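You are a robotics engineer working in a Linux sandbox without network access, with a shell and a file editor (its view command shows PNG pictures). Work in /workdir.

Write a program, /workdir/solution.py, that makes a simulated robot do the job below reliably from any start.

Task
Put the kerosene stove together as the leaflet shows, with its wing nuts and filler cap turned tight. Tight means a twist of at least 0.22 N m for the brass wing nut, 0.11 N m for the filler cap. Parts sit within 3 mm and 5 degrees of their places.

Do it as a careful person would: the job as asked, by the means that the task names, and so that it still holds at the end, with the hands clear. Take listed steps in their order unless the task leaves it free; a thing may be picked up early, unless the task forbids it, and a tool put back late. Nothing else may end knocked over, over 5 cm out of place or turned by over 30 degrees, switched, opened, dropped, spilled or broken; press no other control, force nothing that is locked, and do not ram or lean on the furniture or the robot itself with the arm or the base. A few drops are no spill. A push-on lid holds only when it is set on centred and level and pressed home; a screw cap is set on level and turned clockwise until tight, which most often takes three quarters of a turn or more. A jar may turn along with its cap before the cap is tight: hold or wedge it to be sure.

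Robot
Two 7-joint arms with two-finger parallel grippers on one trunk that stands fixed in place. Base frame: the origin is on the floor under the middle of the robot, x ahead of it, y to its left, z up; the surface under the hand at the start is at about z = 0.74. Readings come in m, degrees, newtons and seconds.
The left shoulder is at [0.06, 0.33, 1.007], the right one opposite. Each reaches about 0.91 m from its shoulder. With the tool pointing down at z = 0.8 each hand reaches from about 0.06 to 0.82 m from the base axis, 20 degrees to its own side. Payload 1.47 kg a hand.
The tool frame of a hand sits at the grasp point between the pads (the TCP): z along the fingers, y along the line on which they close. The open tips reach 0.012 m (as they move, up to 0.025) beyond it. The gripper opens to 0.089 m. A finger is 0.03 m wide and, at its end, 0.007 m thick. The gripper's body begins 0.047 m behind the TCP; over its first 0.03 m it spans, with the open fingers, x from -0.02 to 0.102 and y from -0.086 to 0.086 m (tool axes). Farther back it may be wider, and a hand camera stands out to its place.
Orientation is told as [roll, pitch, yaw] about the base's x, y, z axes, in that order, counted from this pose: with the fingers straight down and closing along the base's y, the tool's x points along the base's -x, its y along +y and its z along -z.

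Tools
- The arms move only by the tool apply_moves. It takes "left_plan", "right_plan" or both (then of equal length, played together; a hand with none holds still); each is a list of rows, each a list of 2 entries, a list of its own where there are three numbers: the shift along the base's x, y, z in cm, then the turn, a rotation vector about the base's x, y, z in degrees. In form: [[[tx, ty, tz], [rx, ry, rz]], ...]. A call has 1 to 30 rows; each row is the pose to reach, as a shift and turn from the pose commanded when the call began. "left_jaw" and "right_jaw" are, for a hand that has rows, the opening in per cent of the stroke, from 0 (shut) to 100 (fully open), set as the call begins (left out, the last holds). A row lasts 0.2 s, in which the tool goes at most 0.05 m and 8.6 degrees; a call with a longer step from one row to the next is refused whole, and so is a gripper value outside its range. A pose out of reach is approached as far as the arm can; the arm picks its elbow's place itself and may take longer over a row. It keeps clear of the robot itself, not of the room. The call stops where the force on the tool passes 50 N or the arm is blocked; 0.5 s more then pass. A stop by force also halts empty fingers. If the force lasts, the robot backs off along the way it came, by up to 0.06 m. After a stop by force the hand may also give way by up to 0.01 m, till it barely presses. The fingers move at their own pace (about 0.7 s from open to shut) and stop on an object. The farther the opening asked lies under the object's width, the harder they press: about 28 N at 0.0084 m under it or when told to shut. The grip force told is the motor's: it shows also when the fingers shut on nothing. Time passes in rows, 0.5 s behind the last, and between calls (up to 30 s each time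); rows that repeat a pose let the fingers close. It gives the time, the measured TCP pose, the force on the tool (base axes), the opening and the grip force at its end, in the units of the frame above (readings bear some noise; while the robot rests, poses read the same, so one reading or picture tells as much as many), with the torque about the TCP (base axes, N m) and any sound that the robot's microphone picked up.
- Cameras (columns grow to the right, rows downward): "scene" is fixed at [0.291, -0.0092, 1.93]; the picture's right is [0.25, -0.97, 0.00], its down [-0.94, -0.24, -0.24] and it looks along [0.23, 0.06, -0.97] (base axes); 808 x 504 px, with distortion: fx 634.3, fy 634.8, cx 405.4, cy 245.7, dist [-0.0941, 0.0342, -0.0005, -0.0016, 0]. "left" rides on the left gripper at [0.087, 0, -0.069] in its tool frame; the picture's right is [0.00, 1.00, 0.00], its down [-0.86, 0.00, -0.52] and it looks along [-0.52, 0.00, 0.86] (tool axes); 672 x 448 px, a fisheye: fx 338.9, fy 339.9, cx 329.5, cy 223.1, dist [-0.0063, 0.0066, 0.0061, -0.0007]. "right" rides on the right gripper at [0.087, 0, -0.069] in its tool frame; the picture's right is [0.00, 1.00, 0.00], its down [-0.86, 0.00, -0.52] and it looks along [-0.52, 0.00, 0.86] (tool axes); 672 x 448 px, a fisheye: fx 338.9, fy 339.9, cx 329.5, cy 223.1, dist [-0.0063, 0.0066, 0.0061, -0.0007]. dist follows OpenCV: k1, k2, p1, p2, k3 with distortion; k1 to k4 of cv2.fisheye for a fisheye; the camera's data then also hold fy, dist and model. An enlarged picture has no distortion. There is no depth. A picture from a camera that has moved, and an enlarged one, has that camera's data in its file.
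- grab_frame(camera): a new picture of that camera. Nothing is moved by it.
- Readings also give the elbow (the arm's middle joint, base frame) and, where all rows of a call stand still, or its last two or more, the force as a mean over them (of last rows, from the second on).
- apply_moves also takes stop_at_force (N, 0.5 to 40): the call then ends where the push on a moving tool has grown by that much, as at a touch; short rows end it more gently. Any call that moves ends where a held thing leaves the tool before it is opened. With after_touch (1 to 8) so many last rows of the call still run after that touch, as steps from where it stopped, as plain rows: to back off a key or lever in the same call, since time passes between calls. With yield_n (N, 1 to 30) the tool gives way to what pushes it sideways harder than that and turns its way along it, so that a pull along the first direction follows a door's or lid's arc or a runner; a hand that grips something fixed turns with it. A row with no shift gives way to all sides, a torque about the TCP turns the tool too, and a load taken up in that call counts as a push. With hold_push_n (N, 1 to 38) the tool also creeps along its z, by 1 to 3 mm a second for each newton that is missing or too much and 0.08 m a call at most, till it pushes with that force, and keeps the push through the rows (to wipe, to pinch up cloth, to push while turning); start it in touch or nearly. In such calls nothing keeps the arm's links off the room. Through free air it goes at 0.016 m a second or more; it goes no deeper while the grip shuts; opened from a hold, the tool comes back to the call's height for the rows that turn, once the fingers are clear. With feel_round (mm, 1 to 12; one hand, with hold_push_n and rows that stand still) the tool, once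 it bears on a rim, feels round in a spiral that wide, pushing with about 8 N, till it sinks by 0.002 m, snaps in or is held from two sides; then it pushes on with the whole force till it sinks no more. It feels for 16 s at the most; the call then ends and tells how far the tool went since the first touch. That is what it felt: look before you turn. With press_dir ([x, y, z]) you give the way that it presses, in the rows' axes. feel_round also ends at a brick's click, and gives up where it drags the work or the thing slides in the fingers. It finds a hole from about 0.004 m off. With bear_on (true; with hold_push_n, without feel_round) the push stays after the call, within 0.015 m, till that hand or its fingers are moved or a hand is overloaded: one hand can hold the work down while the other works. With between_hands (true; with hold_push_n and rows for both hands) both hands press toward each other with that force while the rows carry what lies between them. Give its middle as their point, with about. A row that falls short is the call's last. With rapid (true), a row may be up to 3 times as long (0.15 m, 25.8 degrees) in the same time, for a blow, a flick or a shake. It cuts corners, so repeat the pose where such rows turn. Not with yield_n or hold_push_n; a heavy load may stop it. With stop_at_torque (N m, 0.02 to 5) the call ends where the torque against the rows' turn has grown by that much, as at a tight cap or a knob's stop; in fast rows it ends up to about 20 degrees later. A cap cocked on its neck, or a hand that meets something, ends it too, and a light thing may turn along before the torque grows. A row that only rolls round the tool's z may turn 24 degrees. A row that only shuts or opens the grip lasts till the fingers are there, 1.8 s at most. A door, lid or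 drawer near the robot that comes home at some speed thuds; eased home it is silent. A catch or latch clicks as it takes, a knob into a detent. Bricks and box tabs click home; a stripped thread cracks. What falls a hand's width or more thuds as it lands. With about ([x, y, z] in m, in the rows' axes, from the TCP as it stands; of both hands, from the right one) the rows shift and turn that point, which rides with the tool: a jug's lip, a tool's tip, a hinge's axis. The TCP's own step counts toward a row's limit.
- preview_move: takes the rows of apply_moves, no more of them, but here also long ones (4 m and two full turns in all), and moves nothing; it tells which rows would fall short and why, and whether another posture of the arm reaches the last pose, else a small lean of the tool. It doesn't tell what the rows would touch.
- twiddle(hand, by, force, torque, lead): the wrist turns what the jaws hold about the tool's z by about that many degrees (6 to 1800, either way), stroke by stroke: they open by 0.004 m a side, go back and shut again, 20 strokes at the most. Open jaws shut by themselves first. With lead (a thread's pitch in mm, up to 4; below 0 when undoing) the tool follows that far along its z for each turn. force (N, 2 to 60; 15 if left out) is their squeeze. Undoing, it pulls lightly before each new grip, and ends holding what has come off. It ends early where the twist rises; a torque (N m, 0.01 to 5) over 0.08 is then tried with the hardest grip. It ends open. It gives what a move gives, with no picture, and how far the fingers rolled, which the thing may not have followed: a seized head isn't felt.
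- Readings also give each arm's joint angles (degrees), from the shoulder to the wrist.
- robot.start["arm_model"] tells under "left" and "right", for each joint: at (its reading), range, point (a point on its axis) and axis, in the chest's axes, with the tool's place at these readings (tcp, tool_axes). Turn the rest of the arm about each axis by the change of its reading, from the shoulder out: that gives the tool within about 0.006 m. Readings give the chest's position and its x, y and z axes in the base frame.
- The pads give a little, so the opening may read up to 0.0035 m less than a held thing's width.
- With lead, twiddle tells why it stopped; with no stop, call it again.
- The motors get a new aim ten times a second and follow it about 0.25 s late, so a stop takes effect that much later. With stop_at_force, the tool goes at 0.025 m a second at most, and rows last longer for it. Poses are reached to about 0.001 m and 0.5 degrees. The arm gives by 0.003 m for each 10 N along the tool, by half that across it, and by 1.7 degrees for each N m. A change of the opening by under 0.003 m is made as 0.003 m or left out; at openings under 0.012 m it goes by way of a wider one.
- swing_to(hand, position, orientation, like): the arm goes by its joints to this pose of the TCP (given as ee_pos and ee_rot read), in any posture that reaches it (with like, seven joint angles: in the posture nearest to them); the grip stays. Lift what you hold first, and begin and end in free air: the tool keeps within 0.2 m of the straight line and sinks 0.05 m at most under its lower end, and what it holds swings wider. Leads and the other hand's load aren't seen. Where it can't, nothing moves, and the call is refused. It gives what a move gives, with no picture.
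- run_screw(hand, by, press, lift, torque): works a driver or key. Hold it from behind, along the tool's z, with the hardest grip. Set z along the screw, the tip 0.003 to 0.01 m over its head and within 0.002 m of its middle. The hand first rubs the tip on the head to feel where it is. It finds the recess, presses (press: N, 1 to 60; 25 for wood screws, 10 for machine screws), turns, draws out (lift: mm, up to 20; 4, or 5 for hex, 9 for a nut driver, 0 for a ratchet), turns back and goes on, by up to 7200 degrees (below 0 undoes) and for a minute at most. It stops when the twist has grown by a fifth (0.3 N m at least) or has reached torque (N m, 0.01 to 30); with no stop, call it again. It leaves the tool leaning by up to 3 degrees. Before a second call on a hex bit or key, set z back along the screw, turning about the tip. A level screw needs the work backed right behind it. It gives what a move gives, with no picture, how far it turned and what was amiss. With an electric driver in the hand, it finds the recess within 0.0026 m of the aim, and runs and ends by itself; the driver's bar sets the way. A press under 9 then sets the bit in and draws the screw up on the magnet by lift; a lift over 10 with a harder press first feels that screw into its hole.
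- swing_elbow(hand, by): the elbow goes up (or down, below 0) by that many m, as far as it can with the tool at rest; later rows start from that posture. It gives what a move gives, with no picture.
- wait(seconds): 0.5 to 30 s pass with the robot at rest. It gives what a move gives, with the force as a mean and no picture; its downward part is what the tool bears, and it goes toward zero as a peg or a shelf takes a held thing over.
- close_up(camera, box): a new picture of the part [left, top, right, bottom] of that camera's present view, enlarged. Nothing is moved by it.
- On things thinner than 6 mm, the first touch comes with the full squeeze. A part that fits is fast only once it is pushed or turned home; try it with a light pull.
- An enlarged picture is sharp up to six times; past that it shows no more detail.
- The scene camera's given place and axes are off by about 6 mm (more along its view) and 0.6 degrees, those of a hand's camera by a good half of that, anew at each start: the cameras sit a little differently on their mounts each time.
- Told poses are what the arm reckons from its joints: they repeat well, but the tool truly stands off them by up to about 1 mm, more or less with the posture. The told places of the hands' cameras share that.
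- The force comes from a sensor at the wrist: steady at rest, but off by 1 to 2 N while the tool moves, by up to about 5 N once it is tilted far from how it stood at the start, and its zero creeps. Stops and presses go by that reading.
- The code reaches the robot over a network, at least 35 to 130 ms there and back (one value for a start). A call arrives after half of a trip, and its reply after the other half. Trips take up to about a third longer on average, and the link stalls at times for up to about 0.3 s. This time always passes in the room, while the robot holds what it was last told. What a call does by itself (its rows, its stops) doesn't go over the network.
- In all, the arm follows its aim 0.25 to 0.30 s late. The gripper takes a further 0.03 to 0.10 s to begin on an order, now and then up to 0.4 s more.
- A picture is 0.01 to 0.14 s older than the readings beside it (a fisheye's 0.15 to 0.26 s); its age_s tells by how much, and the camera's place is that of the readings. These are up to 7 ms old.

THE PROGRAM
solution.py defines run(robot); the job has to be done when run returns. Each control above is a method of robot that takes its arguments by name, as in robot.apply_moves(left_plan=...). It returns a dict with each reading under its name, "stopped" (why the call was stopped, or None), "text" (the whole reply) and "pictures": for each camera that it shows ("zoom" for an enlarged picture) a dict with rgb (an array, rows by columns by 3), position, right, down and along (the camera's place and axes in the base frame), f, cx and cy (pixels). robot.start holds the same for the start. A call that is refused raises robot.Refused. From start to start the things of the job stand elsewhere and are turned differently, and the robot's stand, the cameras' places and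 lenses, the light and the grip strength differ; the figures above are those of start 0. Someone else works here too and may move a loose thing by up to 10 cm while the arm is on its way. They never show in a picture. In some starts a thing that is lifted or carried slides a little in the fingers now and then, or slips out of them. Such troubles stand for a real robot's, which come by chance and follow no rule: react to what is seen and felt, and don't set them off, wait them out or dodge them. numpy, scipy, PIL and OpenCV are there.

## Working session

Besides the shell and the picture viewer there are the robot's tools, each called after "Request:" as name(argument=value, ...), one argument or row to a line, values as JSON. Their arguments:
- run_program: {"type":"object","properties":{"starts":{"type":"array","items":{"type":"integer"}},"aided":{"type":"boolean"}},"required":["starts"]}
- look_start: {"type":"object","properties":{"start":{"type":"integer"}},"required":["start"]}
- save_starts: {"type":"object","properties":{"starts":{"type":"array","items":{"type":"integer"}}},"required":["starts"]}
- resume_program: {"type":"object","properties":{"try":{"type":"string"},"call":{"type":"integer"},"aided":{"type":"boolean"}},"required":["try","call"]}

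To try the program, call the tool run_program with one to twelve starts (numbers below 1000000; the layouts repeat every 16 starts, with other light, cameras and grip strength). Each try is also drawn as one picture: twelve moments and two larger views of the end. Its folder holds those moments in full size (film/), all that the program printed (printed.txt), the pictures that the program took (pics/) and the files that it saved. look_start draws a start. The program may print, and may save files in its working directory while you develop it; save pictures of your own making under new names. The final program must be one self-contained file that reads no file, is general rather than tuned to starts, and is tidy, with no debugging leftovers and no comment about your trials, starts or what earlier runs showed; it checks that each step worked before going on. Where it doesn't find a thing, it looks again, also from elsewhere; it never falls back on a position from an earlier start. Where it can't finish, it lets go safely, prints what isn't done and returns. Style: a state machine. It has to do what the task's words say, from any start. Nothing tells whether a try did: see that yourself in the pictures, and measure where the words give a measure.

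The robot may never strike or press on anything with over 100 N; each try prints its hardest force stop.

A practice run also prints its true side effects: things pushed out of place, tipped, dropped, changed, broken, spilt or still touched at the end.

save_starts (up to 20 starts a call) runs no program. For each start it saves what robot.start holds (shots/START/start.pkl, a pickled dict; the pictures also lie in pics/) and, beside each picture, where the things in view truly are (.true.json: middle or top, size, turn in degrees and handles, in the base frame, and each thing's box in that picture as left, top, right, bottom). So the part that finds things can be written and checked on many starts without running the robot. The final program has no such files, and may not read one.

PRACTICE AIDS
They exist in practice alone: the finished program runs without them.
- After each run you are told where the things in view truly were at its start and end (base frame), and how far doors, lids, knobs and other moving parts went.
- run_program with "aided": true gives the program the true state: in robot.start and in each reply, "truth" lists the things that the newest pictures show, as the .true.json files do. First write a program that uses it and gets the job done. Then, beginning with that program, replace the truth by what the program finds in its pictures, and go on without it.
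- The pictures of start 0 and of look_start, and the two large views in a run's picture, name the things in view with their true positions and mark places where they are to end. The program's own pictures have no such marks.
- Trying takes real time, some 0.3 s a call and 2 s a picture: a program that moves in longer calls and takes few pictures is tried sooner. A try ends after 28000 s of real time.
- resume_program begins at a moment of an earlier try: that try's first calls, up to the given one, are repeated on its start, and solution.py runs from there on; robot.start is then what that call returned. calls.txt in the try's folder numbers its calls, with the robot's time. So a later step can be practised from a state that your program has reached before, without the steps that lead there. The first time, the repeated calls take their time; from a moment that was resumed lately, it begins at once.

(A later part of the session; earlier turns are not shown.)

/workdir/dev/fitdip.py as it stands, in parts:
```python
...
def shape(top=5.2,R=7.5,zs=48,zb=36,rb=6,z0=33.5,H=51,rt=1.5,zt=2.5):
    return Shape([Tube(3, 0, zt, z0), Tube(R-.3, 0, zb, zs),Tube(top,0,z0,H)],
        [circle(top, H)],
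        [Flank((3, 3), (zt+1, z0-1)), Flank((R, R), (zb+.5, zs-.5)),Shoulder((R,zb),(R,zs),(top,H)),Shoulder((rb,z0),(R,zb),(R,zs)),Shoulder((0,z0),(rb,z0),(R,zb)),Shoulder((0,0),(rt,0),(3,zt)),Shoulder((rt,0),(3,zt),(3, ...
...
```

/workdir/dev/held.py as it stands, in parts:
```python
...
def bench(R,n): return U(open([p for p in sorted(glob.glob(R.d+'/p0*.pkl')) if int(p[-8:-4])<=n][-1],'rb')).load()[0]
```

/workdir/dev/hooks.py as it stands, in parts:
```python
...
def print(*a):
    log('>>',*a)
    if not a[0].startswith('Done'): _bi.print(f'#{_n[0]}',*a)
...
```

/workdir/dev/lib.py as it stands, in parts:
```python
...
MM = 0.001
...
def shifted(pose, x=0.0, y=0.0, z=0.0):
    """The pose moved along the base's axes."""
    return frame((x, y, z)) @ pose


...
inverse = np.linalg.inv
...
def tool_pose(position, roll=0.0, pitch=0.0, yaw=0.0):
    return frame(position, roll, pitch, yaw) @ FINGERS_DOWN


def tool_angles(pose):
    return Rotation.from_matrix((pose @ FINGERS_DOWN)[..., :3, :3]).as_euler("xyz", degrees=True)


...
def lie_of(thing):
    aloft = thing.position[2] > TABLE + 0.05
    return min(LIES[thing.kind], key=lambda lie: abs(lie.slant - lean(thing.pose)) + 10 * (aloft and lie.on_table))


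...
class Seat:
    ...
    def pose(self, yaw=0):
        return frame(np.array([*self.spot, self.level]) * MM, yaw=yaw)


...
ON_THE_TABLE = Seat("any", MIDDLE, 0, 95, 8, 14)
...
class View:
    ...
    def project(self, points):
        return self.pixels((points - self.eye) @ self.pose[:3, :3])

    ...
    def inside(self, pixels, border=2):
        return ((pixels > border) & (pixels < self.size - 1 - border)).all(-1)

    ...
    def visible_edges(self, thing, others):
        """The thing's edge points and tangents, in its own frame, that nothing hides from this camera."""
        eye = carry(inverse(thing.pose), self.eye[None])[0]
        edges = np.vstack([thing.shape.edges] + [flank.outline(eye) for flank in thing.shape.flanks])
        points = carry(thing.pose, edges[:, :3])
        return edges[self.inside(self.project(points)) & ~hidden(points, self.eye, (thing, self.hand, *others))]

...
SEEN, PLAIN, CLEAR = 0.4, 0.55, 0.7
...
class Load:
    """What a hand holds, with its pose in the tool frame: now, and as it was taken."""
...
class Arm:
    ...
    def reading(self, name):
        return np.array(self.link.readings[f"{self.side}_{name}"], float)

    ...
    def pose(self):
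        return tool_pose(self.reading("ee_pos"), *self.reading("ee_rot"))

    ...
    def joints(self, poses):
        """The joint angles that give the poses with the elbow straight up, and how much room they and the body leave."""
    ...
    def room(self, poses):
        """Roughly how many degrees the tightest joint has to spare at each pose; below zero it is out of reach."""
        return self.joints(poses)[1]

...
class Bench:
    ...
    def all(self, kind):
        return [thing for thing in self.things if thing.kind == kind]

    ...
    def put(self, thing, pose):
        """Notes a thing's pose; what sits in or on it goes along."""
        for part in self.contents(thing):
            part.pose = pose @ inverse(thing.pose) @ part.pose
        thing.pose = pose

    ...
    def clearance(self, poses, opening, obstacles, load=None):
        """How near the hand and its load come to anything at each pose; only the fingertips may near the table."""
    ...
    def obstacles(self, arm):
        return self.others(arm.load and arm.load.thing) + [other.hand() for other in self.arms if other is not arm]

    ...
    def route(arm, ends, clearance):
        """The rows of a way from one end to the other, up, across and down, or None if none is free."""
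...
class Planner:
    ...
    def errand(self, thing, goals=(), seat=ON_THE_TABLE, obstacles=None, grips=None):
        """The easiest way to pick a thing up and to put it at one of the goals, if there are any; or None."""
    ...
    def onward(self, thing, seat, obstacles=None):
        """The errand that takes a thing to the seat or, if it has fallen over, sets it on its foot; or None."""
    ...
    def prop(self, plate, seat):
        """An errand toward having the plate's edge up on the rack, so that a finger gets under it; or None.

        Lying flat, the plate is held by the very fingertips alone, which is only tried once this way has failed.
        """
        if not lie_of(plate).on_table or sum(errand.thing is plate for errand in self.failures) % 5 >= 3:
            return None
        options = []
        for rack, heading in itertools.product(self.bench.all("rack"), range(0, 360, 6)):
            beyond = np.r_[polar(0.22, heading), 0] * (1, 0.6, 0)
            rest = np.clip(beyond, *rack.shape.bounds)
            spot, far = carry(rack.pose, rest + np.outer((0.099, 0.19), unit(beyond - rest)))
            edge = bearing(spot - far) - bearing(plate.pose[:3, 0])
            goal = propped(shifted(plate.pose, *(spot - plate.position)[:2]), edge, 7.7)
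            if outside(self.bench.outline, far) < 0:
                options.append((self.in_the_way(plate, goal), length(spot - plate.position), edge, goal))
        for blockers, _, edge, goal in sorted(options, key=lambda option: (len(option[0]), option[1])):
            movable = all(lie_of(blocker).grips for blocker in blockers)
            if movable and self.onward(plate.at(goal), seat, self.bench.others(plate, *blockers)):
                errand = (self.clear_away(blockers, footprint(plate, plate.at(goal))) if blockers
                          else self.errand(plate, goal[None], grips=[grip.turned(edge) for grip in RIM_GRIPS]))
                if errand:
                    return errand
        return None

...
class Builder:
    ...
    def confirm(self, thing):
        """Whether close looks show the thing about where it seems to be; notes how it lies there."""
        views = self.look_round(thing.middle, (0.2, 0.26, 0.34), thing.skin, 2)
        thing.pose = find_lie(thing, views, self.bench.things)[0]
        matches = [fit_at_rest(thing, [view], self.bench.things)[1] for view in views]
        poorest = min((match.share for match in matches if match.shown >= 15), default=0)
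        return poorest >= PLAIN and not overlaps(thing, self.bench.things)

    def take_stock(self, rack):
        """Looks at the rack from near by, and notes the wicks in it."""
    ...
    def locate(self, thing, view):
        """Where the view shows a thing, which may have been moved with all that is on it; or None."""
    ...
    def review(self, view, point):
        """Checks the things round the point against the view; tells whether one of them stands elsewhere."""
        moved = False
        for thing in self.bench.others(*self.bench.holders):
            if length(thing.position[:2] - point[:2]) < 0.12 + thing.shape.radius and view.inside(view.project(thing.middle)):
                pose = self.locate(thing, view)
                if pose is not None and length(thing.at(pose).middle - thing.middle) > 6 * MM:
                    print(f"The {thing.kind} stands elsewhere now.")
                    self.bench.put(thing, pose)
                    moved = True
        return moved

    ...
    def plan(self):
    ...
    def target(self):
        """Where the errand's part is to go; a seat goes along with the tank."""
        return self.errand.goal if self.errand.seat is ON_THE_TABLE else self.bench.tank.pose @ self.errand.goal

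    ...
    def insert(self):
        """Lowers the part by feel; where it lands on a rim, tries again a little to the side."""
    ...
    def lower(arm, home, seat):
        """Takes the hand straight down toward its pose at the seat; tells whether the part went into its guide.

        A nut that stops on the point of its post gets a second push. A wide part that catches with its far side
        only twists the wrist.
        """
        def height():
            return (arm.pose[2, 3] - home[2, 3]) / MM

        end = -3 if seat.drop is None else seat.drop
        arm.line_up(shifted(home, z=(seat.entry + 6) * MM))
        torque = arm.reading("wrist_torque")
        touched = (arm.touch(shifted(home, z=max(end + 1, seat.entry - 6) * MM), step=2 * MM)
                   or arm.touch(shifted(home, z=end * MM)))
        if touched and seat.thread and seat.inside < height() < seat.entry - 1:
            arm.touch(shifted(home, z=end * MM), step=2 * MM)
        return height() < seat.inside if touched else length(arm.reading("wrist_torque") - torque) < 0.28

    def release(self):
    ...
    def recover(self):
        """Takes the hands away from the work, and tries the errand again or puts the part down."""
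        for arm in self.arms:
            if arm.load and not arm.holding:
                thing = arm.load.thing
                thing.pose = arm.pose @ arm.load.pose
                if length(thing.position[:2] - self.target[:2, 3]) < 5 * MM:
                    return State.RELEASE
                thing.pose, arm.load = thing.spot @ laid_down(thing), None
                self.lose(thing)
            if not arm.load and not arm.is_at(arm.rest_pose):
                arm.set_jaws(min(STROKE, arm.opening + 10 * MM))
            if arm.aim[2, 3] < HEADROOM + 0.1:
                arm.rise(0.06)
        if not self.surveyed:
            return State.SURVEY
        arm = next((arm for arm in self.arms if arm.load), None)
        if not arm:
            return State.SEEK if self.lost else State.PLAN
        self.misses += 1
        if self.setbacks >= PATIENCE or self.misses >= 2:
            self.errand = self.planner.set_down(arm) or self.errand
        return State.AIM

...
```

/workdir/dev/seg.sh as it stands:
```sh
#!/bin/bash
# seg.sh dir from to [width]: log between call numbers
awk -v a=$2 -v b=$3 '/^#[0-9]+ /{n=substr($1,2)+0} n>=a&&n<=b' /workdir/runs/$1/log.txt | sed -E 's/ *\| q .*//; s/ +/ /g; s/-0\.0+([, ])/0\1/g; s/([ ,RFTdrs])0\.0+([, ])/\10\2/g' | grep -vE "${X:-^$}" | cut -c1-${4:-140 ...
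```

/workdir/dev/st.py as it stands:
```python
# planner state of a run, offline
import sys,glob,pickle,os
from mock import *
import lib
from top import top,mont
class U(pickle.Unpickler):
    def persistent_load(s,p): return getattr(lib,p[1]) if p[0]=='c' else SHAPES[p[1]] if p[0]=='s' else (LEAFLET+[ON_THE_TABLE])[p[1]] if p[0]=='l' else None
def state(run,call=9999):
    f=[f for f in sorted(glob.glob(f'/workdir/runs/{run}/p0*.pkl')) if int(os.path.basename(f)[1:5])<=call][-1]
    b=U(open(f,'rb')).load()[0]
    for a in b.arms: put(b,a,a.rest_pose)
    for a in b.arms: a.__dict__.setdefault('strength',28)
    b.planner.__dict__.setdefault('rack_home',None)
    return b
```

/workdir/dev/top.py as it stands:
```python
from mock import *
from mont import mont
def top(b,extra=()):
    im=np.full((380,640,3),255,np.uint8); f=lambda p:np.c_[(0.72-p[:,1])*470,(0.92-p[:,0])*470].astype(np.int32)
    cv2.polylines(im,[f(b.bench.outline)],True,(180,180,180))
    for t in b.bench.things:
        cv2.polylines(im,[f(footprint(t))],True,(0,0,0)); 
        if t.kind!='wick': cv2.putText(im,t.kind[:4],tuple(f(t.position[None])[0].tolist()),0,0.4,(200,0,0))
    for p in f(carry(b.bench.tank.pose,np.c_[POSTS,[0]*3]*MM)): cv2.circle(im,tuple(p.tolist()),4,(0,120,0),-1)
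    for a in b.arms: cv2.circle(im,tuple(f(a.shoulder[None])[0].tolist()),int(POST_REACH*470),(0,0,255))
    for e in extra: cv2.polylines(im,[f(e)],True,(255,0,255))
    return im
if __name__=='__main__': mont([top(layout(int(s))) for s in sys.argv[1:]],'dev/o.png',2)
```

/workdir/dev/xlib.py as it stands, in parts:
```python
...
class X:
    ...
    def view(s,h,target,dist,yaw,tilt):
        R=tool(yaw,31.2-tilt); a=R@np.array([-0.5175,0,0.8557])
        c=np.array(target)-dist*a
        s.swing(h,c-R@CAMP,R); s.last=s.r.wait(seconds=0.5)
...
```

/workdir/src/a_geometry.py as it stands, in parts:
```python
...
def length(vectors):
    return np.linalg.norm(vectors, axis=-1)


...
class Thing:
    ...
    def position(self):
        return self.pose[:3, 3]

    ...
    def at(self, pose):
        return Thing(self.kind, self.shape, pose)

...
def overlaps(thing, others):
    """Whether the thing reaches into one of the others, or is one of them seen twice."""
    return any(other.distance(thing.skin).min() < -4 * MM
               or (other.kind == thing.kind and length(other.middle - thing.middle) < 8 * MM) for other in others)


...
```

```bash
cd /workdir && python dev/ins.py plate runs/049_* runs/050_* 2>&1 | cut -c1-200; python dev/ins.py '.' runs/049_* runs/050_* 2>&1 | grep -v "| n 1 " | grep -v plate | cut -c1-200
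```

```text
049_95 #370 plate  s(.89,230)0.8,-1.5/-0.2 l(.76,140)0.4,-0.2,-0.1/-0.2,-0.5,-0.1 g(.80,37)-1.1,0.5 | n 1 dP [  0.2   0.7 -17.7] dF 0.4 dT 0.13 
049_98 #390 plate  s(.58,199)-0.3,1.1/0.5 l(.70,164)0.3,-0.5,-0.3/-0.5,-0.2,0.4 g(.60,55)-1.5,0.4 | n 1 dP [  0.    0.  -17.3] dF 0.1 dT 0.12 
050112 #372 plate  s(.79,202)0.4,0.2/-0.4 l(.65,176)0.5,-0.1,5.1/-0.9,-1.0,-0.1 g(.74,76)0.9,0.1 | n 1 dP [  0.   -0.7 -17.8] dF 0.1 dT 0.06 
050113 #391 plate  s(.55,138)0.2,0.9/-0.1 l(.75,149)-0.6,0.4,-0.7/0.3,0.6,0.2 g(.63,51)0.0,0.7 | n 4 dP [ -1.    0.3 -14.5] dF 1.4 dT 0.32 
050113 #445 plate  s(.67,146)0.8,1.1/0.1 l(.79,143)0.6,0.0,0.0/0.0,0.3,-0.3 g(.81,22)0.5,0.2 | n 1 dP [  0.   -0.2 -16.4] dF -0.2 dT 0.02 
050114 #417 plate  s(.60,143)-0.7,0.0/1.3 l(.83,149)0.9,0.3,0.4/0.2,-0.6,-0.4 g(.52,26)-0.5,-0.8 | n 1 dP [  0.2  -0.3 -17.9] dF -0.1 dT 0.06 
050115 #459 plate  s(.60,150)0.3,-0.0/0.4 l(.75,155)-0.3,-0.3,-0.2/-0.3,-0.3,-0.3 g(.62,45)-0.8,0.1 | n 1 dP [  1.   -0.4 -17.6] dF -0.2 dT 0.06 
050116 #394 plate  s(.69,232)1.4,1.1/-0.0 l(.67,159)0.7,0.2,0.3/0.4,0.3,-0.0 g(.66,63)-0.6,-0.4 | n 1 dP [ -0.5  -0.3 -17.1] dF -0.2 dT 0.01 
050117 #407 plate  s(.84,266)-0.5,-0.1/0.4 l(.82,179)-0.0,0.1,-0.9/0.1,-0.2,0.3 g(.78,69)0.6,-0.1 | n 1 dP [ -0.2  -0.2 -18.3] dF -0.4 dT 0.05 
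050118 #396 plate  s(.75,231)0.1,-0.4/-0.1 l(.76,146)0.0,-0.2,-0.2/-0.2,-0.2,0.3 g(.80,41)-0.1,0.6 | n 1 dP [ -0.6   0.1 -17.4] dF 0.4 dT 0.08 
050119 #443 plate  s(.80,256)0.4,-0.7/-0.2 l(.65,161)0.3,0.3,0.4/0.6,0.2,0.1 g(.81,75)0.2,-0.2 | n 1 dP [ -0.4   0.1 -17.9] dF -0.1 dT 0.08 
050120 #399 plate  s(.58,179)0.9,1.4/-0.4 l(.74,166)0.5,0.1,0.0/-0.1,-0.4,-0.1 g(.67,60)-0.5,0.1 | n 1 dP [  0.1  -0.2 -18.2] dF 0.2 dT 0.13 
050121 #389 plate  s(.80,208)0.4,-0.4/0.1 l(.76,159)0.8,-0.3,0.4/-0.1,-0.3,0.3 g(.65,22)-0.1,0.0 | n 1 dP [  0.   -0.3 -16.5] dF 0.7 dT 0.07 
050122 #359 plate  s(.74,238)0.2,-0.3/-0.1 l(.78,177)0.5,0.4,-0.8/0.1,-0.3,0.1 g(.70,66)-0.6,0.6 | n 1 dP [  0.3   0.4 -17.8] dF 0.1 dT 0.06 
050123 #452 plate  s(.81,294)-0.8,-0.2/0.2 l(.70,181)-0.2,-0.1,-0.9/0.2,-0.1,0.2 g(.88,95)0.2,-0.3 | n 3 dP [ -0.7   2.  -17.4] dF 0.0 dT 0.15 
049_95 #387 nut le s(.52,362)0.2,-0.8/0.3 l(.91,161)0.3,-0.1,0.3/0.1,0.0,0.1 g(1.00,42)-0.1,0.3 | n 3 dP [ -1.3  -0.9 -17.8] dF 0.6 dT 0.02 
049_98 #196 dipsti s(.72,874)-0.4,0.4/-0.0 l(.78,60)-0.3,0.1,0.3/-0.1,1.9,-0.2 g(.65,32)-0.6,-0.2 | n 2 dP [ -0.3  -1.7 -26.6] dF 1.2 dT 0.06 
050113 #774 pan ri s(.65,513)0.5,0.5/0.3 l(.60,111)-0.7,-0.3,0.0/-0.2,-0.7,-0.3 g(.81,224)-0.6,0.7 | n 4 dP [ -0.4  -0.3 -14. ] dF 2.1 dT 0.22 
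050114 #536 nut le s(.52,321)-0.1,0.4/-0.9 l(.96,169)1.2,-0.2,0.8/0.4,0.2,-1.0 g(.97,32)0.8,0.3 | n 3 dP [ -1.2  -1.4 -15.6] dF 0.6 dT 0.03 
050115 #623 nut ri s(.68,637)0.3,1.8/-0.3 l(.91,136)-0.9,-0.2,-0.5/-0.1,-0.0,0.1 g(.91,21)0.4,0.5 | n 2 dP [ -0.1  -1.2 -18.6] dF 0.6 dT 0.04 
050117 #522 nut le s(.78,609)1.3,-2.3/0.0 l(.94,149)0.0,0.1,-0.0/-0.0,-0.1,-0.1 g(.97,32)-0.4,-0.5 | n 3 dP [  0.4   1.4 -18.1] dF 0.8 dT 0.06 
050120 #416 nut le s(.57,301)-0.1,1.9/-0.7 l(.95,172)0.9,-0.0,0.7/1.0,-0.4,-0.4 g(1.00,42)-0.4,0.1 | n 3 dP [  1.7   0.2 -17.3] dF 0.2 dT 0.09 
050123 #687 nut le s(.62,578)-0.2,-1.5/-0.0 l(.96,173)-0.7,0.0,-0.3/-0.2,-0.2,-0.1 g(.95,40)1.1,1.5 | n 3 dP [ -1.5  -1.8 -17.8] dF 0.3 dT 0.06 
```

```bash
cd /workdir/dev && ./seg.sh 050_start116 612 632 130 | grep -v '^#' ; echo; ./seg.sh 050_start119 652 672 130 | grep -v '^#'; echo;  ./seg.sh 050_start119 238 256 130
```

```text
 fit review nut M(0.00,0) d0,0.0,0 r0,0.0,0 s0.0
 search review nut 0 []
 find_near fetch nut M(0.00,0) d0,0.0,0 r0,0.0,0 s0.0
>> Setback: the nut isn't where it was.
== recover nut real 1730
== seek nut real 1732
 search best nut 0 []
 search best nut 0 [(0.34, '[540.4,-39.9,800.2 | 0,0.0,85.1]')]
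 search best nut 0 []
 search best nut 0 []
 search best nut 0 []
 search best nut 0 []
 search best nut 0 []
 find_lie confirm nut M(0.50,52) d-1.2,4.3,8.1 r-9.1,3.4,68.9 s-0.9
 fit_at_rest confirm nut M(0.48,39) d0,0.0,0 r0,0.0,-0.4 s-0.6
 fit_at_rest confirm nut M(0.58,11) d1.6,-0.3,0 r0,0,1.0 s-0.1

>> Done: nut.
== plan nut real 1898
 errand nut left seat 2.6 -0,0,30 -> -0,0,60 cpu 0
== fetch nut real 1898
 fit review nut M(0.00,0) d0,0.0,0 r0,0.0,0 s0.0
 search review nut 0 []
 find_near fetch nut M(0.00,0) d0,0.0,0 r0,0.0,0 s0.0
>> Setback: the nut isn't where it was.
== recover nut real 1903
== seek nut real 1905
 search best nut 0 [(0.53, '[531.4,-105.4,740.0 | 0,0,42.6]')]

#240 t500 l1 P409.6,486.1,866.0 R-0.5,-30.1,-45.7 F-0.1,-0.1,0.3 T0.02,-0.01,0 w27.6/0
#241 t505 l20 force=4 P409.0,486.4,771.1 R-0.4,-30.1,-45.7 F0,-0.1,0.3 T0.01,0,0.00 w27.6/0
#242 t506 l1 jaw=0 P408.9,486.4,771.1 R-0.4,-30.1,-45.7 F0.1,0,0.3 T0,0.02,-0.01 w14.4/28
#243 t509 l7 P409.7,485.9,866.0 R-0.4,-30.1,-45.7 F0,-0.5,-0.1 T0.04,-0.01,0.01 w14.4/28
== aim dipstick real 619
>> Setback: the left hand has no free way.
== recover dipstick real 620
#244 t512 l5 P410.0,485.9,926.6 R-0.5,-30.1,-45.7 F0,0.0,0.2 T0.01,0.01,-0.02 w14.4/28
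== aim dipstick real 622
>> Setback: the left hand has no free way.
== recover dipstick real 623
#245 t514 l5 P409.8,485.8,986.8 R-0.4,-30.1,-45.7 F-0.2,0,0.0 T-0.01,-0.04,0 w14.4/28
== aim dipstick real 626
#246 t518 l17 P773.9,170.6,866.6 R-1.0,-30.3,-59.9 F-0.1,-0.3,0 T0.03,-0.02,0.01 w14.4/28
 find_held look_at_load dipstick M(0.85,64) d0.3,1.2,0.2 r-1.0,0.6,0 s-0.1
== insert dipstick real 631
#248 t520 l6 P773.6,170.9,786.7 R-1.6,-30.7,-60.1 F-0.1,-0.2,0.3 T0.02,-0.01,0.01 w14.4/28
#249 t522 l7 force=4 P773.7,170.6,773.4 R-1.7,-30.6,-60.1 F0,0.0,0.2 T0.01,0,0.00 w14.4/27
#250 t524 l2 force=4 P774.3,170.1,771.1 R-1.6,-30.8,-60.2 F-0.1,-0.7,2.6 T-0.03,-0.02,0 w14.4/28
== release dipstick real 636
#251 t524 l1 jaw=25.8 P773.3,170.0,769.7 R-1.6,-30.8,-60.2 F-1.2,-0.9,2.1 T0.02,-0.03,0.03 w23.2/0
#252 t526 l4 P773.7,170.4,828.6 R-1.6,-30.8,-60.2 F-0.1,0,0.3 T0,-0.02,0.01 w23.6/0
== plan dipstick real 638
 errand dipstick left seat 12.2 -0,45,120 -> -0,-38,60 cpu 0
== fetch dipstick real 638
#253 t532 l27 jaw=31.5 P772.2,173.1,865.9 R-0.5,45.0,120.0 F-0.2,-0.1,-0.2 T-0.01,-0.04,0.02 w27.6/0
 fit review dipstick M(0.77,71) d0,-1.6,0 r0,0,-0.2 s-0.5
 find_near fetch dipstick M(0.90,83) d-0.7,-1.1,0 r0,0.0,-0.2 s-1.1
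== pick dipstick real 644
#256 t534 l1 P771.3,171.3,865.6 R-0.4,44.9,119.5 F0.1,-0.2,0.4 T0.05,0.02,0 w27.6/0
```

```bash
cd /workdir/dev && ./seg.sh 050_start116 605 680 130 | grep -v '^#' | grep -v "nut 0 \[\]" | head -50; ./seg.sh 050_start119 228 240 130 | grep -v '^#'
```

```text
>> Done: nut.
== plan nut real 1718
 errand nut right RELAY [473.4,-447.5,744.4 | 20.0,0,-152.9] 11.2 0,45,117 -> 0,-29,117 cpu 0
== fetch nut real 1718
 fit review nut M(0.00,0) d0,0.0,0 r0,0.0,0 s0.0
 find_near fetch nut M(0.00,0) d0,0.0,0 r0,0.0,0 s0.0
>> Setback: the nut isn't where it was.
== recover nut real 1730
== seek nut real 1732
 search best nut 0 [(0.34, '[540.4,-39.9,800.2 | 0,0.0,85.1]')]
 find_lie confirm nut M(0.50,52) d-1.2,4.3,8.1 r-9.1,3.4,68.9 s-0.9
 fit_at_rest confirm nut M(0.48,39) d0,0.0,0 r0,0.0,-0.4 s-0.6
 fit_at_rest confirm nut M(0.58,11) d1.6,-0.3,0 r0,0,1.0 s-0.1
 find_lie confirm nut M(0.00,0) d0,0.0,0 r0,0.0,0 s0.0
 fit_at_rest confirm nut M(0.00,0) d0,0.0,0 r0,0.0,0 s0.0
 fit_at_rest confirm nut M(0.00,0) d0,0.0,0 r0,0.0,0 s0.0
 fit_at_rest forget_the_absent pan ring M(0.68,643) d0.5,0.6,0 r0,0,0.1 s-0.2
 fit_at_rest forget_the_absent rack M(0.91,794) d0,2.1,0 r0,0,0 s-0.1
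 search best nut 0 [(0.25, '[282.8,184.8,740.0 | 0,0,64.8]'), (0.13, '[733.8,-356.9,740.0 | 0,0,-62.3]')]
 find_lie confirm nut M(0.63,224) d0,0.1,0 r0,0.0,-0.4 s-2.9
 fit_at_rest confirm nut M(0.89,169) d0.2,-0.2,0 r0,0,0.5 s-0.4
 fit_at_rest confirm nut M(0.85,142) d-0.5,0.3,0 r0,0,0.2 s-0.2
== plan nut real 1848
 errand nut right seat 2.8 -0,0,-116 -> 0,-0,-124 cpu 0
== fetch nut real 1848
 fit review nut M(0.92,171) d-0.6,0.2,0 r0,0,0.2 s-0.9
 find_near fetch nut M(0.95,173) d-0.4,-0.3,0 r0,0.0,-0.1 s0.2
== pick nut real 1863
== aim nut real 1870
 fit look_at_stove tank M(0.55,345) d0,0.8,0 r0,0.0,0.2 s-0.1
 find_held look_at_load nut M(0.94,151) d-0.3,0.2,-0.2 r0.2,0.1,0 s0.2
 find_exactly look_at_guide tank M(0.86,36) d0,-0.7,0 r0,0.0,0 s-0.0
== insert nut real 1877
 find_held look_at_load wick M(0.80,67) d-0.1,0.4,-0.3 r0.3,0.3,0 s-0.4
 find_exactly look_at_guide tank M(0.88,385) d0.1,0.8,0 r0,0.0,0 s0.1
== insert wick real 592
== release wick real 598
== check wick real 601
 find_exactly look_at_guide tank M(0.87,151) d-0.4,-0.3,0 r0,0,0 s0.0
 fit looks_seated wick M(0.92,48) d-0.2,0,0.3 r0.2,-0.3,0 s0.3
>> Done: wick.
== plan dipstick real 602
 errand dipstick left seat 11.5 0,-30,-46 -> 0,53,-120 cpu 1
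== fetch dipstick real 602
 fit review rack M(0.60,159) d-2.7,-0.1,-0.1 r0,0,-0.2 s-0.4
 fit review dipstick M(0.77,76) d-0.7,-0.3,0 r0,0,-0.5 s-1.2
 find_near fetch dipstick M(0.92,92) d0.3,-0.1,0 r0,0,0.1 s-0.5
== pick dipstick real 612
```

```bash
cd /workdir/dev && ./seg.sh 050_start116 0 110 260 | grep  'nut' | grep -v "nut [0-9]* \[\]" | head -30; echo; ./seg.sh 050_start119 0 700 260 | grep  'nut' | grep -v "nut [0-9]* \[\]" | grep -v "==\|review\|look" | head -30
```

```text
 search best nut 0 [(0.3, '[330.2,99.4,740.0 | 0,0,-23.4]'), (0.19, '[479.5,-451.4,740.0 | 0,0,77.6]'), (0.15, '[774.5,706.8,740.0 | 0,0,48.1]'), (0.15, '[568.6,707.3,740.0 | 0,0,-3.6]'), (0.14, '[365.2,718.5,740.0 | 0,0,-57.2]'), (0.12, '[432.5,707.3,740.0 | 
 find_lie confirm nut M(0.74,31) d-3.6,-1.1,7.6 r-88.5,68.2,94.2 s0.1
 fit_at_rest confirm nut M(0.68,17) d-1.2,-0.6,0 r0,0,-2.4 s0.1
 fit_at_rest confirm nut M(1.00,34) d-0.1,-1.2,0 r0,0,-7.7 s-0.1
 search best nut 0 [(0.43, '[408.4,456.9,740.0 | 0,0.0,-60.9]')]
 find_lie confirm nut M(0.65,218) d0.2,0.3,0 r0,0.0,-1.4 s-0.1
 fit_at_rest confirm nut M(0.92,174) d0.1,-0.1,0 r0,0,0 s-0.3
 fit_at_rest confirm nut M(0.86,127) d-0.9,0.2,0 r0,0,0.0 s-0.8
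 fit review nut M(0.83,150) d-0.5,0.2,0 r0,0,0.2 s-0.5
 fit review nut M(0.79,121) d-0.4,0.1,0 r0,0,0.5 s-1.2
 fit review nut M(0.71,60) d-0.8,0.6,0 r0,0,0.2 s-0.2

 search best nut 0 [(0.46, '[473.5,127.4,740.0 | 0,0,-39.1]'), (0.46, '[427.8,177.0,740.0 | 0,0,-83.8]'), (0.43, '[468.8,25.4,740.0 | 0,0,-88.5]')]
 errand nut right RELAY [420.4,254.1,740.0 | 0,0.0,-120.0] 1.4 -0,10,-39 -> 0,10,-120 cpu 1
 find_near fetch nut M(0.93,165) d-1.0,0.5,0 r0,0,-0.3 s-0.4
 errand nut left RELAY [432.7,-104.6,740.0 | 0,0.0,30.0] 3.3 -0,-0,2 -> 0,-0,120 cpu 5
 find_near fetch nut M(0.88,128) d0,-0.7,0 r0,0,-0.5 s-0.2
 errand nut left seat 2.8 0,-0,30 -> 0,-0,180 cpu 1
 find_near fetch nut M(0.92,170) d1.1,0.5,0 r0,0,-0.2 s0.2
>> Setback: the fingers didn't close on the nut as they should.
 errand nut left seat 3.5 0,10,60 -> 0,10,180 cpu 2
 find_near fetch nut M(0.96,177) d0.8,0.6,0 r0,0,0.6 s0.3
>> Done: nut.
 errand nut left seat 1.9 0,-0,-84 -> 0,0,120 cpu 1
 find_near fetch nut M(0.92,169) d0.8,-0.1,0 r0,0,-0.8 s0.3
>> Done: nut.
 errand nut left seat 2.6 -0,0,30 -> -0,0,60 cpu 0
 find_near fetch nut M(0.00,0) d0,0.0,0 r0,0.0,0 s0.0
>> Setback: the nut isn't where it was.
 search best nut 0 [(0.53, '[531.4,-105.4,740.0 | 0,0,42.6]')]
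 find_lie confirm nut M(0.63,224) d0.2,-0.1,0 r0,0,8.4 s-3.1
 fit_at_rest confirm nut M(0.93,175) d0.2,-0.2,0 r0,0,-1.1 s-0.4
 fit_at_rest confirm nut M(0.85,138) d-0.1,0.5,0 r0,0,-0.9 s-0.3
 errand nut right RELAY [457.1,-178.9,740.0 | 0,0.0,120.0] 6.8 -0,-20,51 -> 0,-20,120 cpu 9
 find_near fetch nut M(0.93,169) d0.1,0.7,0 r0,0.0,-1.0 s-0.4
 errand nut left seat 0.8 0,-0,120 -> -0,0,60 cpu 0
 find_near fetch nut M(0.94,174) d0.5,-0.3,0 r0,0,-0.1 s0.5
```

```bash
cd /workdir/dev && cat > /tmp/t119.py <<'EOF'
import sys; sys.path.insert(0,'/workdir/dev')
from st import *
b=state('050_start119',240); b.plan(); e=b.errand; a=e.arm; B=b.bench
print(e.effort,tool_angles(e.thing.pose@e.grip.pose),tool_angles(b.target@e.grip.pose))
for z in (0.866,0.9266):
    put(b,a,tool_pose((0.4097,0.4859,z),-0.4,-30.1,-45.7),0.0144)
    b.link.readings['left_joint angles']=a.joints(a.aim)[0]
    a.load=Load(e.thing,inverse(e.grip.pose),e.grip)
    for h in np.linspace(176,45,8):
        p=shifted(b.target@e.grip.pose,z=h*MM)
        print(z,round(h),round(float(a.room(p)),1),route(B,a,p,0.0144) is not None, round(float(B.clearance(p[None],0.0144,B.obstacles(a),a.load)[0]*1000),1))
EOF
python /tmp/t119.py; grep "^#24[3-5] " ../runs/050_start119/log.txt | sed 's/.*| q/q/'
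```

```text
11.459624794804997 [  0.    -30.    -45.593] [   0.075   53.42  -119.919]
0.866 176 -6.2 True 30.0
0.866 157 -4.3 True 30.0
0.866 139 -2.7 True 30.0
0.866 120 -1.6 True 30.0
0.866 101 -0.5 True 20.6
0.866 82 0.4 True 17.9
0.866 64 1.1 True 15.1
0.866 45 1.7 True 15.1
0.9266 176 -6.2 True 30.0
0.9266 157 -4.3 True 30.0
0.9266 139 -2.7 True 30.0
0.9266 120 -1.6 True 30.0
0.9266 101 -0.5 True 20.6
0.9266 82 0.4 True 17.9
0.9266 64 1.1 True 15.1
0.9266 45 1.7 True 15.1
q -10,-9,-27,148,39,44,68
q -12,-17,-25,144,30,51,79
q -14,-22,-23,139,25,60,86
```

```bash
cd /workdir/dev && grep -l SOUND ../runs/050_*/log.txt; ./seg.sh 050_start115 82 104 150 | grep -v "\[\]$" | grep -E "errand|Setback|SOUND|#89|#90|search|confirm"; echo; ./seg.sh 050_start115 232 246 150 | grep -v '^#'; echo;  ./seg.sh 050_start115 430 445 150 | grep -v "\[\]$"
```

```text
../runs/050_start115/log.txt
 errand nut right RELAY [702.0,-314.9,740.0 | 0,0.0,30.0] 6.6 0,20,-145 -> 0,20,-150 cpu 4
#89 t204 r7 P559.1,278.1,865.5 R-0.2,20.0,-145.0 F0.1,-0.1,-0.3 T0,-0.03,0 w14.4/24
#90 t209 r24 P703.1,-314.0,923.2 R-0.2,20.0,-150.2 F-0.2,-0.2,-0.2 T0.01,-0.08,0 w0.0/18 the held thing left the to SOUND heard: thud
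>> Setback: the right hand was stopped on its way (stopped in row 22 (right hand): the held thing left the tool; the commanded pose is now the measure
 errand tank left RELAY [680.4,150.3,739.9 | -0.1,0,-90.1] 1.5 0,-0,150 -> 0,-0,150 cpu 1
 errand tank left RELAY [648.3,157.1,739.8 | -0.1,0,-87.8] 1.1 -0,-0,-148 -> -0,-0,-148 cpu 1

== release wick real 601
== check wick real 604
 find_exactly look_at_guide tank M(0.84,129) d0,0.3,0 r0,0,0 s0.2
 fit looks_seated wick M(0.98,53) d0,0.0,0.7 r0,0.1,0 s0.2
>> Done: wick.
== plan dipstick real 605
 errand dipstick left seat 9.3 -0,-30,-84 -> -0,53,-120 cpu 1
== fetch dipstick real 606
 fit review tank M(0.70,218) d-4.2,-8.6,0 r0,0,0.8 s0.0
>> The tank stands elsewhere now.
 fit review dipstick M(0.72,69) d0.8,-1.3,0 r0,0.0,-0.3 s-0.9
 fit review nut M(0.59,93) d0.7,-1.1,0 r0,0,-6.0 s-0.7
== plan dipstick real 610
 errand dipstick left seat 9.5 -0,-30,-84 -> -0,53,-119 cpu 1
== fetch dipstick real 611
 fit review tank M(0.73,251) d1.4,3.9,0 r0,0,-0.4 s-0.0
 fit review dipstick M(0.70,69) d-0.4,0.1,0 r0,0.0,-0.7 s-1.5
 fit review nut M(0.63,100) d-1.8,0.8,0 r0,0,-5.7 s-1.4
 find_near fetch dipstick M(0.98,94) d0.2,-0.6,0 r0,0,-0.5 s0.2
== pick dipstick real 615
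== aim dipstick real 622
 fit look_at_stove tank M(0.32,392) d-0.2,-1.0,0 r0,0,0.2 s-0.1
 search_stove look_at_stove tank M(0.75,943) d4.4,8.6,0.2 r0,-0.1,-0.8 s0.2

#430 t827 l1 P616.9,480.7,878.5 R24.7,-0.3,100.8 F-0.1,-0.1,1.7 T0.06,-0.13,-0.01 w79.6/0
#431 t832 l20 force=4 P617.1,480.3,783.8 R24.7,-0.3,100.8 F-0.3,-0.1,1.6 T0.06,-0.13,-0.02 w79.6/0
#432 t834 l1 jaw=0 P617.1,480.2,784.0 R24.7,-0.2,100.7 F0.3,-0.1,1.5 T0.06,0.09,-0.01 w58.4/25
#433 t836 l7 P617.5,480.2,878.3 R24.9,-0.3,100.7 F-0.3,-0.3,1.6 T0.07,-0.13,-0.02 w0.0/20 the held thing left the to
>> Setback: the plate didn't come up with the hand.
== recover plate real 1020
#434 t837 l1 jaw=11.2 P617.5,480.2,878.5 R24.9,-0.3,100.7 F-0.5,-0.2,1.7 T0.06,-0.16,-0.02 w10.0/0
#435 t838 l4 P617.3,479.6,938.2 R24.9,-0.3,100.7 F0.1,-0.3,1.6 T0.08,-0.09,-0.03 w10.0/0
== seek plate real 1021
#436 t843 l20 jaw=100 P712.4,515.7,958.2 R0.3,15.2,-119.9 F-0.9,0.3,-0.3 T-0.03,-0.13,-0.05 w88.8/0
#438 t849 l25 jaw=100 P640.5,392.7,1012.5 R0,0.0,60.0 F-0.5,0.4,-0.4 T-0.03,-0.06,0 w88.4/0
#440 t854 l25 jaw=100 P608.3,495.0,1013.1 R0.2,-0.1,-105.3 F-0.2,0.4,-0.4 T-0.03,-0.01,-0.02 w88.8/0
#441 t858 l12 jaw=100 P588.0,537.4,1013.6 R0.1,-0.2,-20.0 F-0.7,0.1,-0.3 T0.02,-0.08,-0.01 w88.8/0
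#443 t864 l21 jaw=100 P707.0,498.8,922.4 R-0.1,14.9,-160.0 F-0.9,0.6,-1.0 T-0.05,-0.14,-0.03 w88.8/0
#445 t869 l21 jaw=100 P617.4,526.9,984.8 R0,0.1,-20.0 F-0.6,0.4,-0.1 T-0.04,-0.06,-0.01 w88.8/0
 find_lie confirm plate M(0.80,806) d-9.0,-0.9,1.3 r-0.4,0.7,-0.2 s0.2
 fit_at_rest confirm plate M(0.86,405) d0,-0.2,0 r0,0.0,0 s0.2
 fit_at_rest confirm plate M(0.72,384) d-0.1,0.2,0 r0.1,0,-0.1 s0.1
== plan plate real 1050
 errand plate left seat 2.8 -25,3,-60 -> -17,-0,150 cpu 1
== fetch plate real 1051
```

```bash
cd /workdir && cat > /tmp/ed4.py <<'EOF'
import sys; sys.path.insert(0,'/workdir/dev'); from ed import *
sub(T,'''        poorest = min((match.share for match in matches if match.shown >= 15), default=0)
        return poorest >= PLAIN and not overlaps(thing, self.bench.things)
''','''        poorest = min((match.share for match in matches if match.shown >= 15), default=0)
        enough = any(match.count > 0.3 * len(view.visible_edges(thing, [])) for match, view in zip(matches, views))
        return poorest >= PLAIN and enough and not overlaps(thing, self.bench.things)
''')
sub(T,'''                if length(thing.position[:2] - self.target[:2, 3]) < 5 * MM:
''','''                if self.errand.seat is not ON_THE_TABLE and length(thing.position[:2] - self.target[:2, 3]) < 5 * MM:
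''')
sub(T,'''            if length(thing.position[:2] - point[:2]) < 0.12 + thing.shape.radius and view.inside(view.project(thing.middle)):
                pose = self.locate(thing, view)
                if pose is not None and length(thing.at(pose).middle - thing.middle) > 6 * MM:
                    print(f"The {thing.kind} stands elsewhere now.")
                    self.bench.put(thing, pose)
                    moved = True
''','''            near = length(thing.position[:2] - point[:2]) < 0.12 + thing.shape.radius
            pose = self.locate(thing, view) if near and view.inside(view.project(thing.middle)) else None
            if pose is not None and length(thing.at(pose).middle - thing.middle) > max(6 * MM, thing.shape.reach / 12):
                print(f"The {thing.kind} stands elsewhere now.")
                self.bench.put(thing, pose)
                moved = True
''')
sub(T,'''        return height() < seat.inside if touched else length(arm.reading("wrist_torque") - torque) < 0.28
''','''        caught = seat.drop is not None and length(arm.reading("wrist_torque") - torque) > 0.28
        return not caught and (not touched or height() < seat.inside)
''')
sub(L,'''            movable = all(lie_of(blocker).grips for blocker in blockers)
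            if movable and self.onward(''','''            movable = all(lie_of(blocker).grips for blocker in blockers)
            if movable and self.onward(''')
EOF
python /tmp/ed4.py && dev/build.sh dev/hooks.py && sed -n 1,200p src/a_geometry.py; cat dev/build.sh
```

```text
"""Puts the kerosene stove together with a two-armed robot.

The hand cameras find every part by its colour and then fit its edges to a model of it. A small planner
chooses hand, grip and path. A state machine works through the leaflet and checks each step before the next.
Lengths are in metres (in the shape tables in millimetres), angles in degrees, poses are 4 x 4 matrices.
"""
import copy
import functools
import itertools
import math
from dataclasses import dataclass, replace
from enum import Enum

import cv2
import numpy as np
from scipy.spatial.transform import Rotation

MM = 0.001
TABLE = 0.74


class Trouble(Exception):
    """A step did not work out; the text says why."""


class NoWay(Trouble):
    """A hand can't get to where it is to go, and hasn't moved."""


# ---------------------------------------------------------------------------------------------- geometry

def frame(position=(0, 0, 0), roll=0.0, pitch=0.0, yaw=0.0):
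    """The pose, or the stack of poses, at a position and turned about the base's x, y and z in that order."""
    angles = np.stack(np.broadcast_arrays(roll, pitch, yaw), -1)
    shape = np.broadcast_shapes(angles.shape, np.shape(position))[:-1]
    pose = np.zeros(shape + (4, 4))
    turns = Rotation.from_euler("xyz", angles.reshape(-1, 3), degrees=True).as_matrix()
    pose[..., :3, :3] = turns.reshape(angles.shape + (3,))
    pose[..., :3, 3] = position
    pose[..., 3, 3] = 1
    return pose


def twist(vector):
    """The pose that shifts by vector[:3] and turns by the rotation vector vector[3:]."""
    pose = np.eye(4)
    pose[:3, :3] = cv2.Rodrigues(np.radians(np.asarray(vector[3:], float)))[0]
    pose[:3, 3] = vector[:3]
    return pose


def shifted(pose, x=0.0, y=0.0, z=0.0):
    """The pose moved along the base's axes."""
    return frame((x, y, z)) @ pose


def carry(pose, points):
    return points @ np.swapaxes(pose[..., :3, :3], -1, -2) + pose[..., None, :3, 3]


def step_between(start, end):
    """The shift and the rotation vector, in the base's axes, that lead from one pose to another."""
    turn = Rotation.from_matrix(end[..., :3, :3] @ np.swapaxes(start[..., :3, :3], -1, -2))
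    return end[..., :3, 3] - start[..., :3, 3], turn.as_rotvec(degrees=True)


def length(vectors):
    return np.linalg.norm(vectors, axis=-1)


def unit(vectors):
    return vectors / np.maximum(length(vectors), 1e-12)[..., None]


def dot(a, b):
    return (a * b).sum(-1)


def wrap(angle, period=360.0):
    return (angle + period / 2) % period - period / 2


def bearing(vector):
    return np.degrees(np.arctan2(vector[..., 1], vector[..., 0]))


def polar(radius, angle):
    return radius * math.cos(math.radians(angle)), radius * math.sin(math.radians(angle))


def around(point, half):
    """The corners of a level square about the point."""
    return point[:2] - half, point[:2] + half


def lean(pose):
    """The angle between a pose's z axis and the base's."""
    return np.degrees(np.arccos(np.clip(pose[..., 2, 2], -1, 1)))


def tilt(pose):
    """The angle between a tool's fingers and straight down."""
    return 180 - lean(pose)


inverse = np.linalg.inv
FINGERS_DOWN = frame(pitch=180)


def tool_pose(position, roll=0.0, pitch=0.0, yaw=0.0):
    return frame(position, roll, pitch, yaw) @ FINGERS_DOWN


def tool_angles(pose):
    return Rotation.from_matrix((pose @ FINGERS_DOWN)[..., :3, :3]).as_euler("xyz", degrees=True)


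def span(low, high, step):
    return np.linspace(low, high, max(2, math.ceil(abs(high - low) / step) + 1))


class Tube:
    """An upright hollow or solid cylinder."""

    def __init__(self, outer, inner, low, high, at=(0, 0)):
        self.outer, self.inner, self.low, self.high = np.array([outer, inner, low, high]) * MM
        self.at = np.array(at) * MM

    def distance(self, points):
        radius = np.hypot(points[..., 0] - self.at[0], points[..., 1] - self.at[1])
        across = np.maximum(radius - self.outer, self.inner - radius) if self.inner else radius - self.outer
        along = np.maximum(points[..., 2] - self.high, self.low - points[..., 2])
        return np.hypot(np.maximum(across, 0), np.maximum(along, 0)) + np.minimum(np.maximum(across, along), 0)

    def hides(self, points, rays, reach):
        """Whether the rays that leave the points meet the tube within their reach."""
        flat, way = points[:, :2] - self.at, rays[:, :2]
        square = np.maximum(dot(way, way), 1e-12)
        nearest = -dot(flat, way) / square
        miss = dot(flat, flat) - nearest ** 2 * square
        outer = np.sqrt(np.maximum((self.outer - 0.3 * MM) ** 2 - miss, 0) / square)
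        inner = np.sqrt(np.maximum((self.inner + 0.3 * MM) ** 2 - miss, 0) / square) * (self.inner > 0)
        rise = np.where(np.abs(rays[:, 2]) < 1e-9, 1e-9, rays[:, 2])
        levels = (np.array([[self.low + 0.2 * MM], [self.high - 0.2 * MM]]) - points[:, 2]) / rise
        first, last = np.maximum(levels.min(0), MM), np.minimum(levels.max(0), reach)
        return ((np.minimum(last, nearest - inner) > np.maximum(first, nearest - outer))
                | (np.minimum(last, nearest + outer) > np.maximum(first, nearest + inner)))

    def skin(self, step):
        rings = [(self.outer, z) for z in span(self.low, self.high, step)]
        rings += [(r, z) for r in span(self.inner, self.outer, step)[:-1] for z in (self.low, self.high)]
        return np.array([(*(self.at + polar(r, angle)), z) for r, z in rings
                         for angle in np.linspace(0, 360, int(6.3 * r / step) + 6, endpoint=False)])


class Box:
    """A box given by its extents, turned about z."""

    def __init__(self, xs, ys, zs, yaw=0):
        extents = np.sort(np.array([xs, ys, zs]) * MM)
        self.half = (extents[:, 1] - extents[:, 0]) / 2
        self.pose = frame(yaw=yaw) @ frame(extents.mean(1))

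    def local(self, points):
        return (points - self.pose[:3, 3]) @ self.pose[:3, :3]

    def distance(self, points):
        beyond = np.abs(self.local(points)) - self.half
        return length(np.maximum(beyond, 0)) + np.minimum(beyond.max(-1), 0)

    def hides(self, points, rays, reach):
        start, way = self.local(points), rays @ self.pose[:3, :3]
        way = np.where(np.abs(way) < 1e-9, 1e-9, way)
        walls = np.stack([(sign * (self.half - 0.3 * MM) - start) / way for sign in (-1, 1)])
        return np.minimum(walls.max(0).min(1), reach) > np.maximum(walls.min(0).max(1), MM)

    def skin(self, step):
        grid = np.array(list(itertools.product(*(span(-half, half, step) for half in self.half))))
        return carry(self.pose, grid[(np.abs(grid) > self.half - 1e-9).any(1)])


def circle(radius, z, at=(0, 0)):
    """An edge, as sample points with their tangents."""
    angles = np.linspace(0, 2 * np.pi, int(24 + 1.1 * radius), endpoint=False)
    cos, sin = np.cos(angles), np.sin(angles)
    points = np.stack([at[0] + radius * cos, at[1] + radius * sin, z + 0 * cos], 1) * MM
    return np.hstack([points, np.stack([-sin, cos, 0 * cos], 1)])


def polyline(*corners, yaw=0, step=3.0):
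    """An edge, as sample points with their tangents."""
    corners = carry(frame(yaw=yaw), np.array(corners, float))
    return np.array([np.r_[(a + (b - a) * share) * MM, unit(b - a)] for a, b in zip(corners, corners[1:])
                     for count in [math.ceil(length(b - a) / step)] for share in (np.arange(count) + 0.5) / count])


class Flank:
    """The side of a cylinder or cone, whose outline depends on where it is seen from."""

    def __init__(self, radii, heights, at=(0, 0)):
#!/bin/bash
# build.sh extra.py : library + experiment
cd /workdir
cat src/[a-y]_*.py > dev/lib.py
cat dev/lib.py "$@" > solution.py
```

```bash
cd /workdir && awk 'length>120{print FILENAME":"FNR": "$0}' src/*.py | sed 's/src\///'
```

```text
b_parts.py:49:     "cap": Shape([Tube(15.4, 11.5, 0, 16.5), Tube(14.7, 0, 14, 17)], [circle(11.5, 0), circle(15.45, 0), circle(14.75, 17)],
b_parts.py:205:     "cap": [Lie(0, pinches((0, 0, 11), 7, 30.4, 44, (0,)) + pinches((0, 0, 11), 9, 30.4, 44, (20, -20, 40, -40), cost=3),
b_parts.py:211:     "spreader": [Lie(0, pinches((0, 0, 22), 9, 15, 34), ANY_TURN[:12]), lying("spreader", 137, 7.5, 10, 56, righted=50)],
b_parts.py:223:     "pan ring": [Lie(0, pinches((53, 0, 36), 9, 6, 22, (0,)) + pinches((53, 0, 36), 11, 6, 22, (10, -10, 20, -20), cost=3),
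c_vision.py:77:         return (self.sample(self.open_field, pixels) * (np.minimum(across, 0.25) - np.minimum(lengthwise, 0.25))).mean(1)
c_vision.py:129:             return np.concatenate([np.zeros(0)] + [dot(views[index].pixels(carry(poses[index], points)) - pixels, normals)
c_vision.py:173:     return max((fit(thing.at(pose), *arguments) for pose in poses), key=lambda fitted: fitted[1].share * fitted[1].count)
c_vision.py:304:     extent = int((max([*looks.edges, looks.band[1]]) * (1.3 if looks.longer else 1) + max(0, looks.longer) + 16) * MM / CELL)
c_vision.py:317:             parts.append((spread(layers[0], rings * np.cos(angle)) + spread(layers[1], rings * np.sin(angle))) / rings.sum())
c_vision.py:372:     half = 5 if thing.kind == "rack" else (shape.period or 0) / 2 if thing.standing else 90 if shape.reach > 0.04 else 180
c_vision.py:446:     """The pose of a thing between the pads: about as it was taken, unless the view shows that it has slid or drooped."""
d_arm.py:79:         return abs(self.opening - self.load.grip.width) < LOOSE or any(abs(self.opening - width) < MM for width in others)
d_arm.py:82:         """The joint angles that give the poses with the elbow straight up, and how much room they and the body leave."""
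d_arm.py:128:             offset = np.column_stack([radius * np.cos(np.radians(heading)), radius * np.sin(np.radians(heading)), height])
d_arm.py:216:         """A picture from the hand's camera: the whole view, or an enlarged one of the points and a margin round them."""
e_bench.py:88:         nearest[:, body] = np.minimum(nearest[:, body] - 2.5 * MM * (nearest[:, body] < ROOMY), z[:, body] - TABLE - 8 * MM)
f_planner.py:48:                 gaps[free] = np.minimum(gaps[free], self.bench.clearance(shifted(poses[free], z=height), opening, obstacles))
f_planner.py:60:         """What speaks against each hold because the hand has failed on the thing before, the more so with one like it."""
f_planner.py:90:             options = sorted((option for option in options if option.effort < best.effort), key=lambda option: option.effort)
f_planner.py:103:         return all(self.bench.route(arm, np.array(ends), lambda poses: self.bench.clearance(poses, opening, obstacles, held))
f_planner.py:152:         """An errand that puts the thing where it helps, and is easy to pick up again and to take to the seat; or None."""
f_planner.py:193:             if POST_REACH - 0.03 < farthest(shift) < POST_REACH and outside(self.bench.outline, middle + shift) < -0.035:
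f_planner.py:300:             efforts = self.effort(arm, goals @ inverse(arm.load.pose), arm.load.grip.release, arm.load.grip.lift, obstacles)
```

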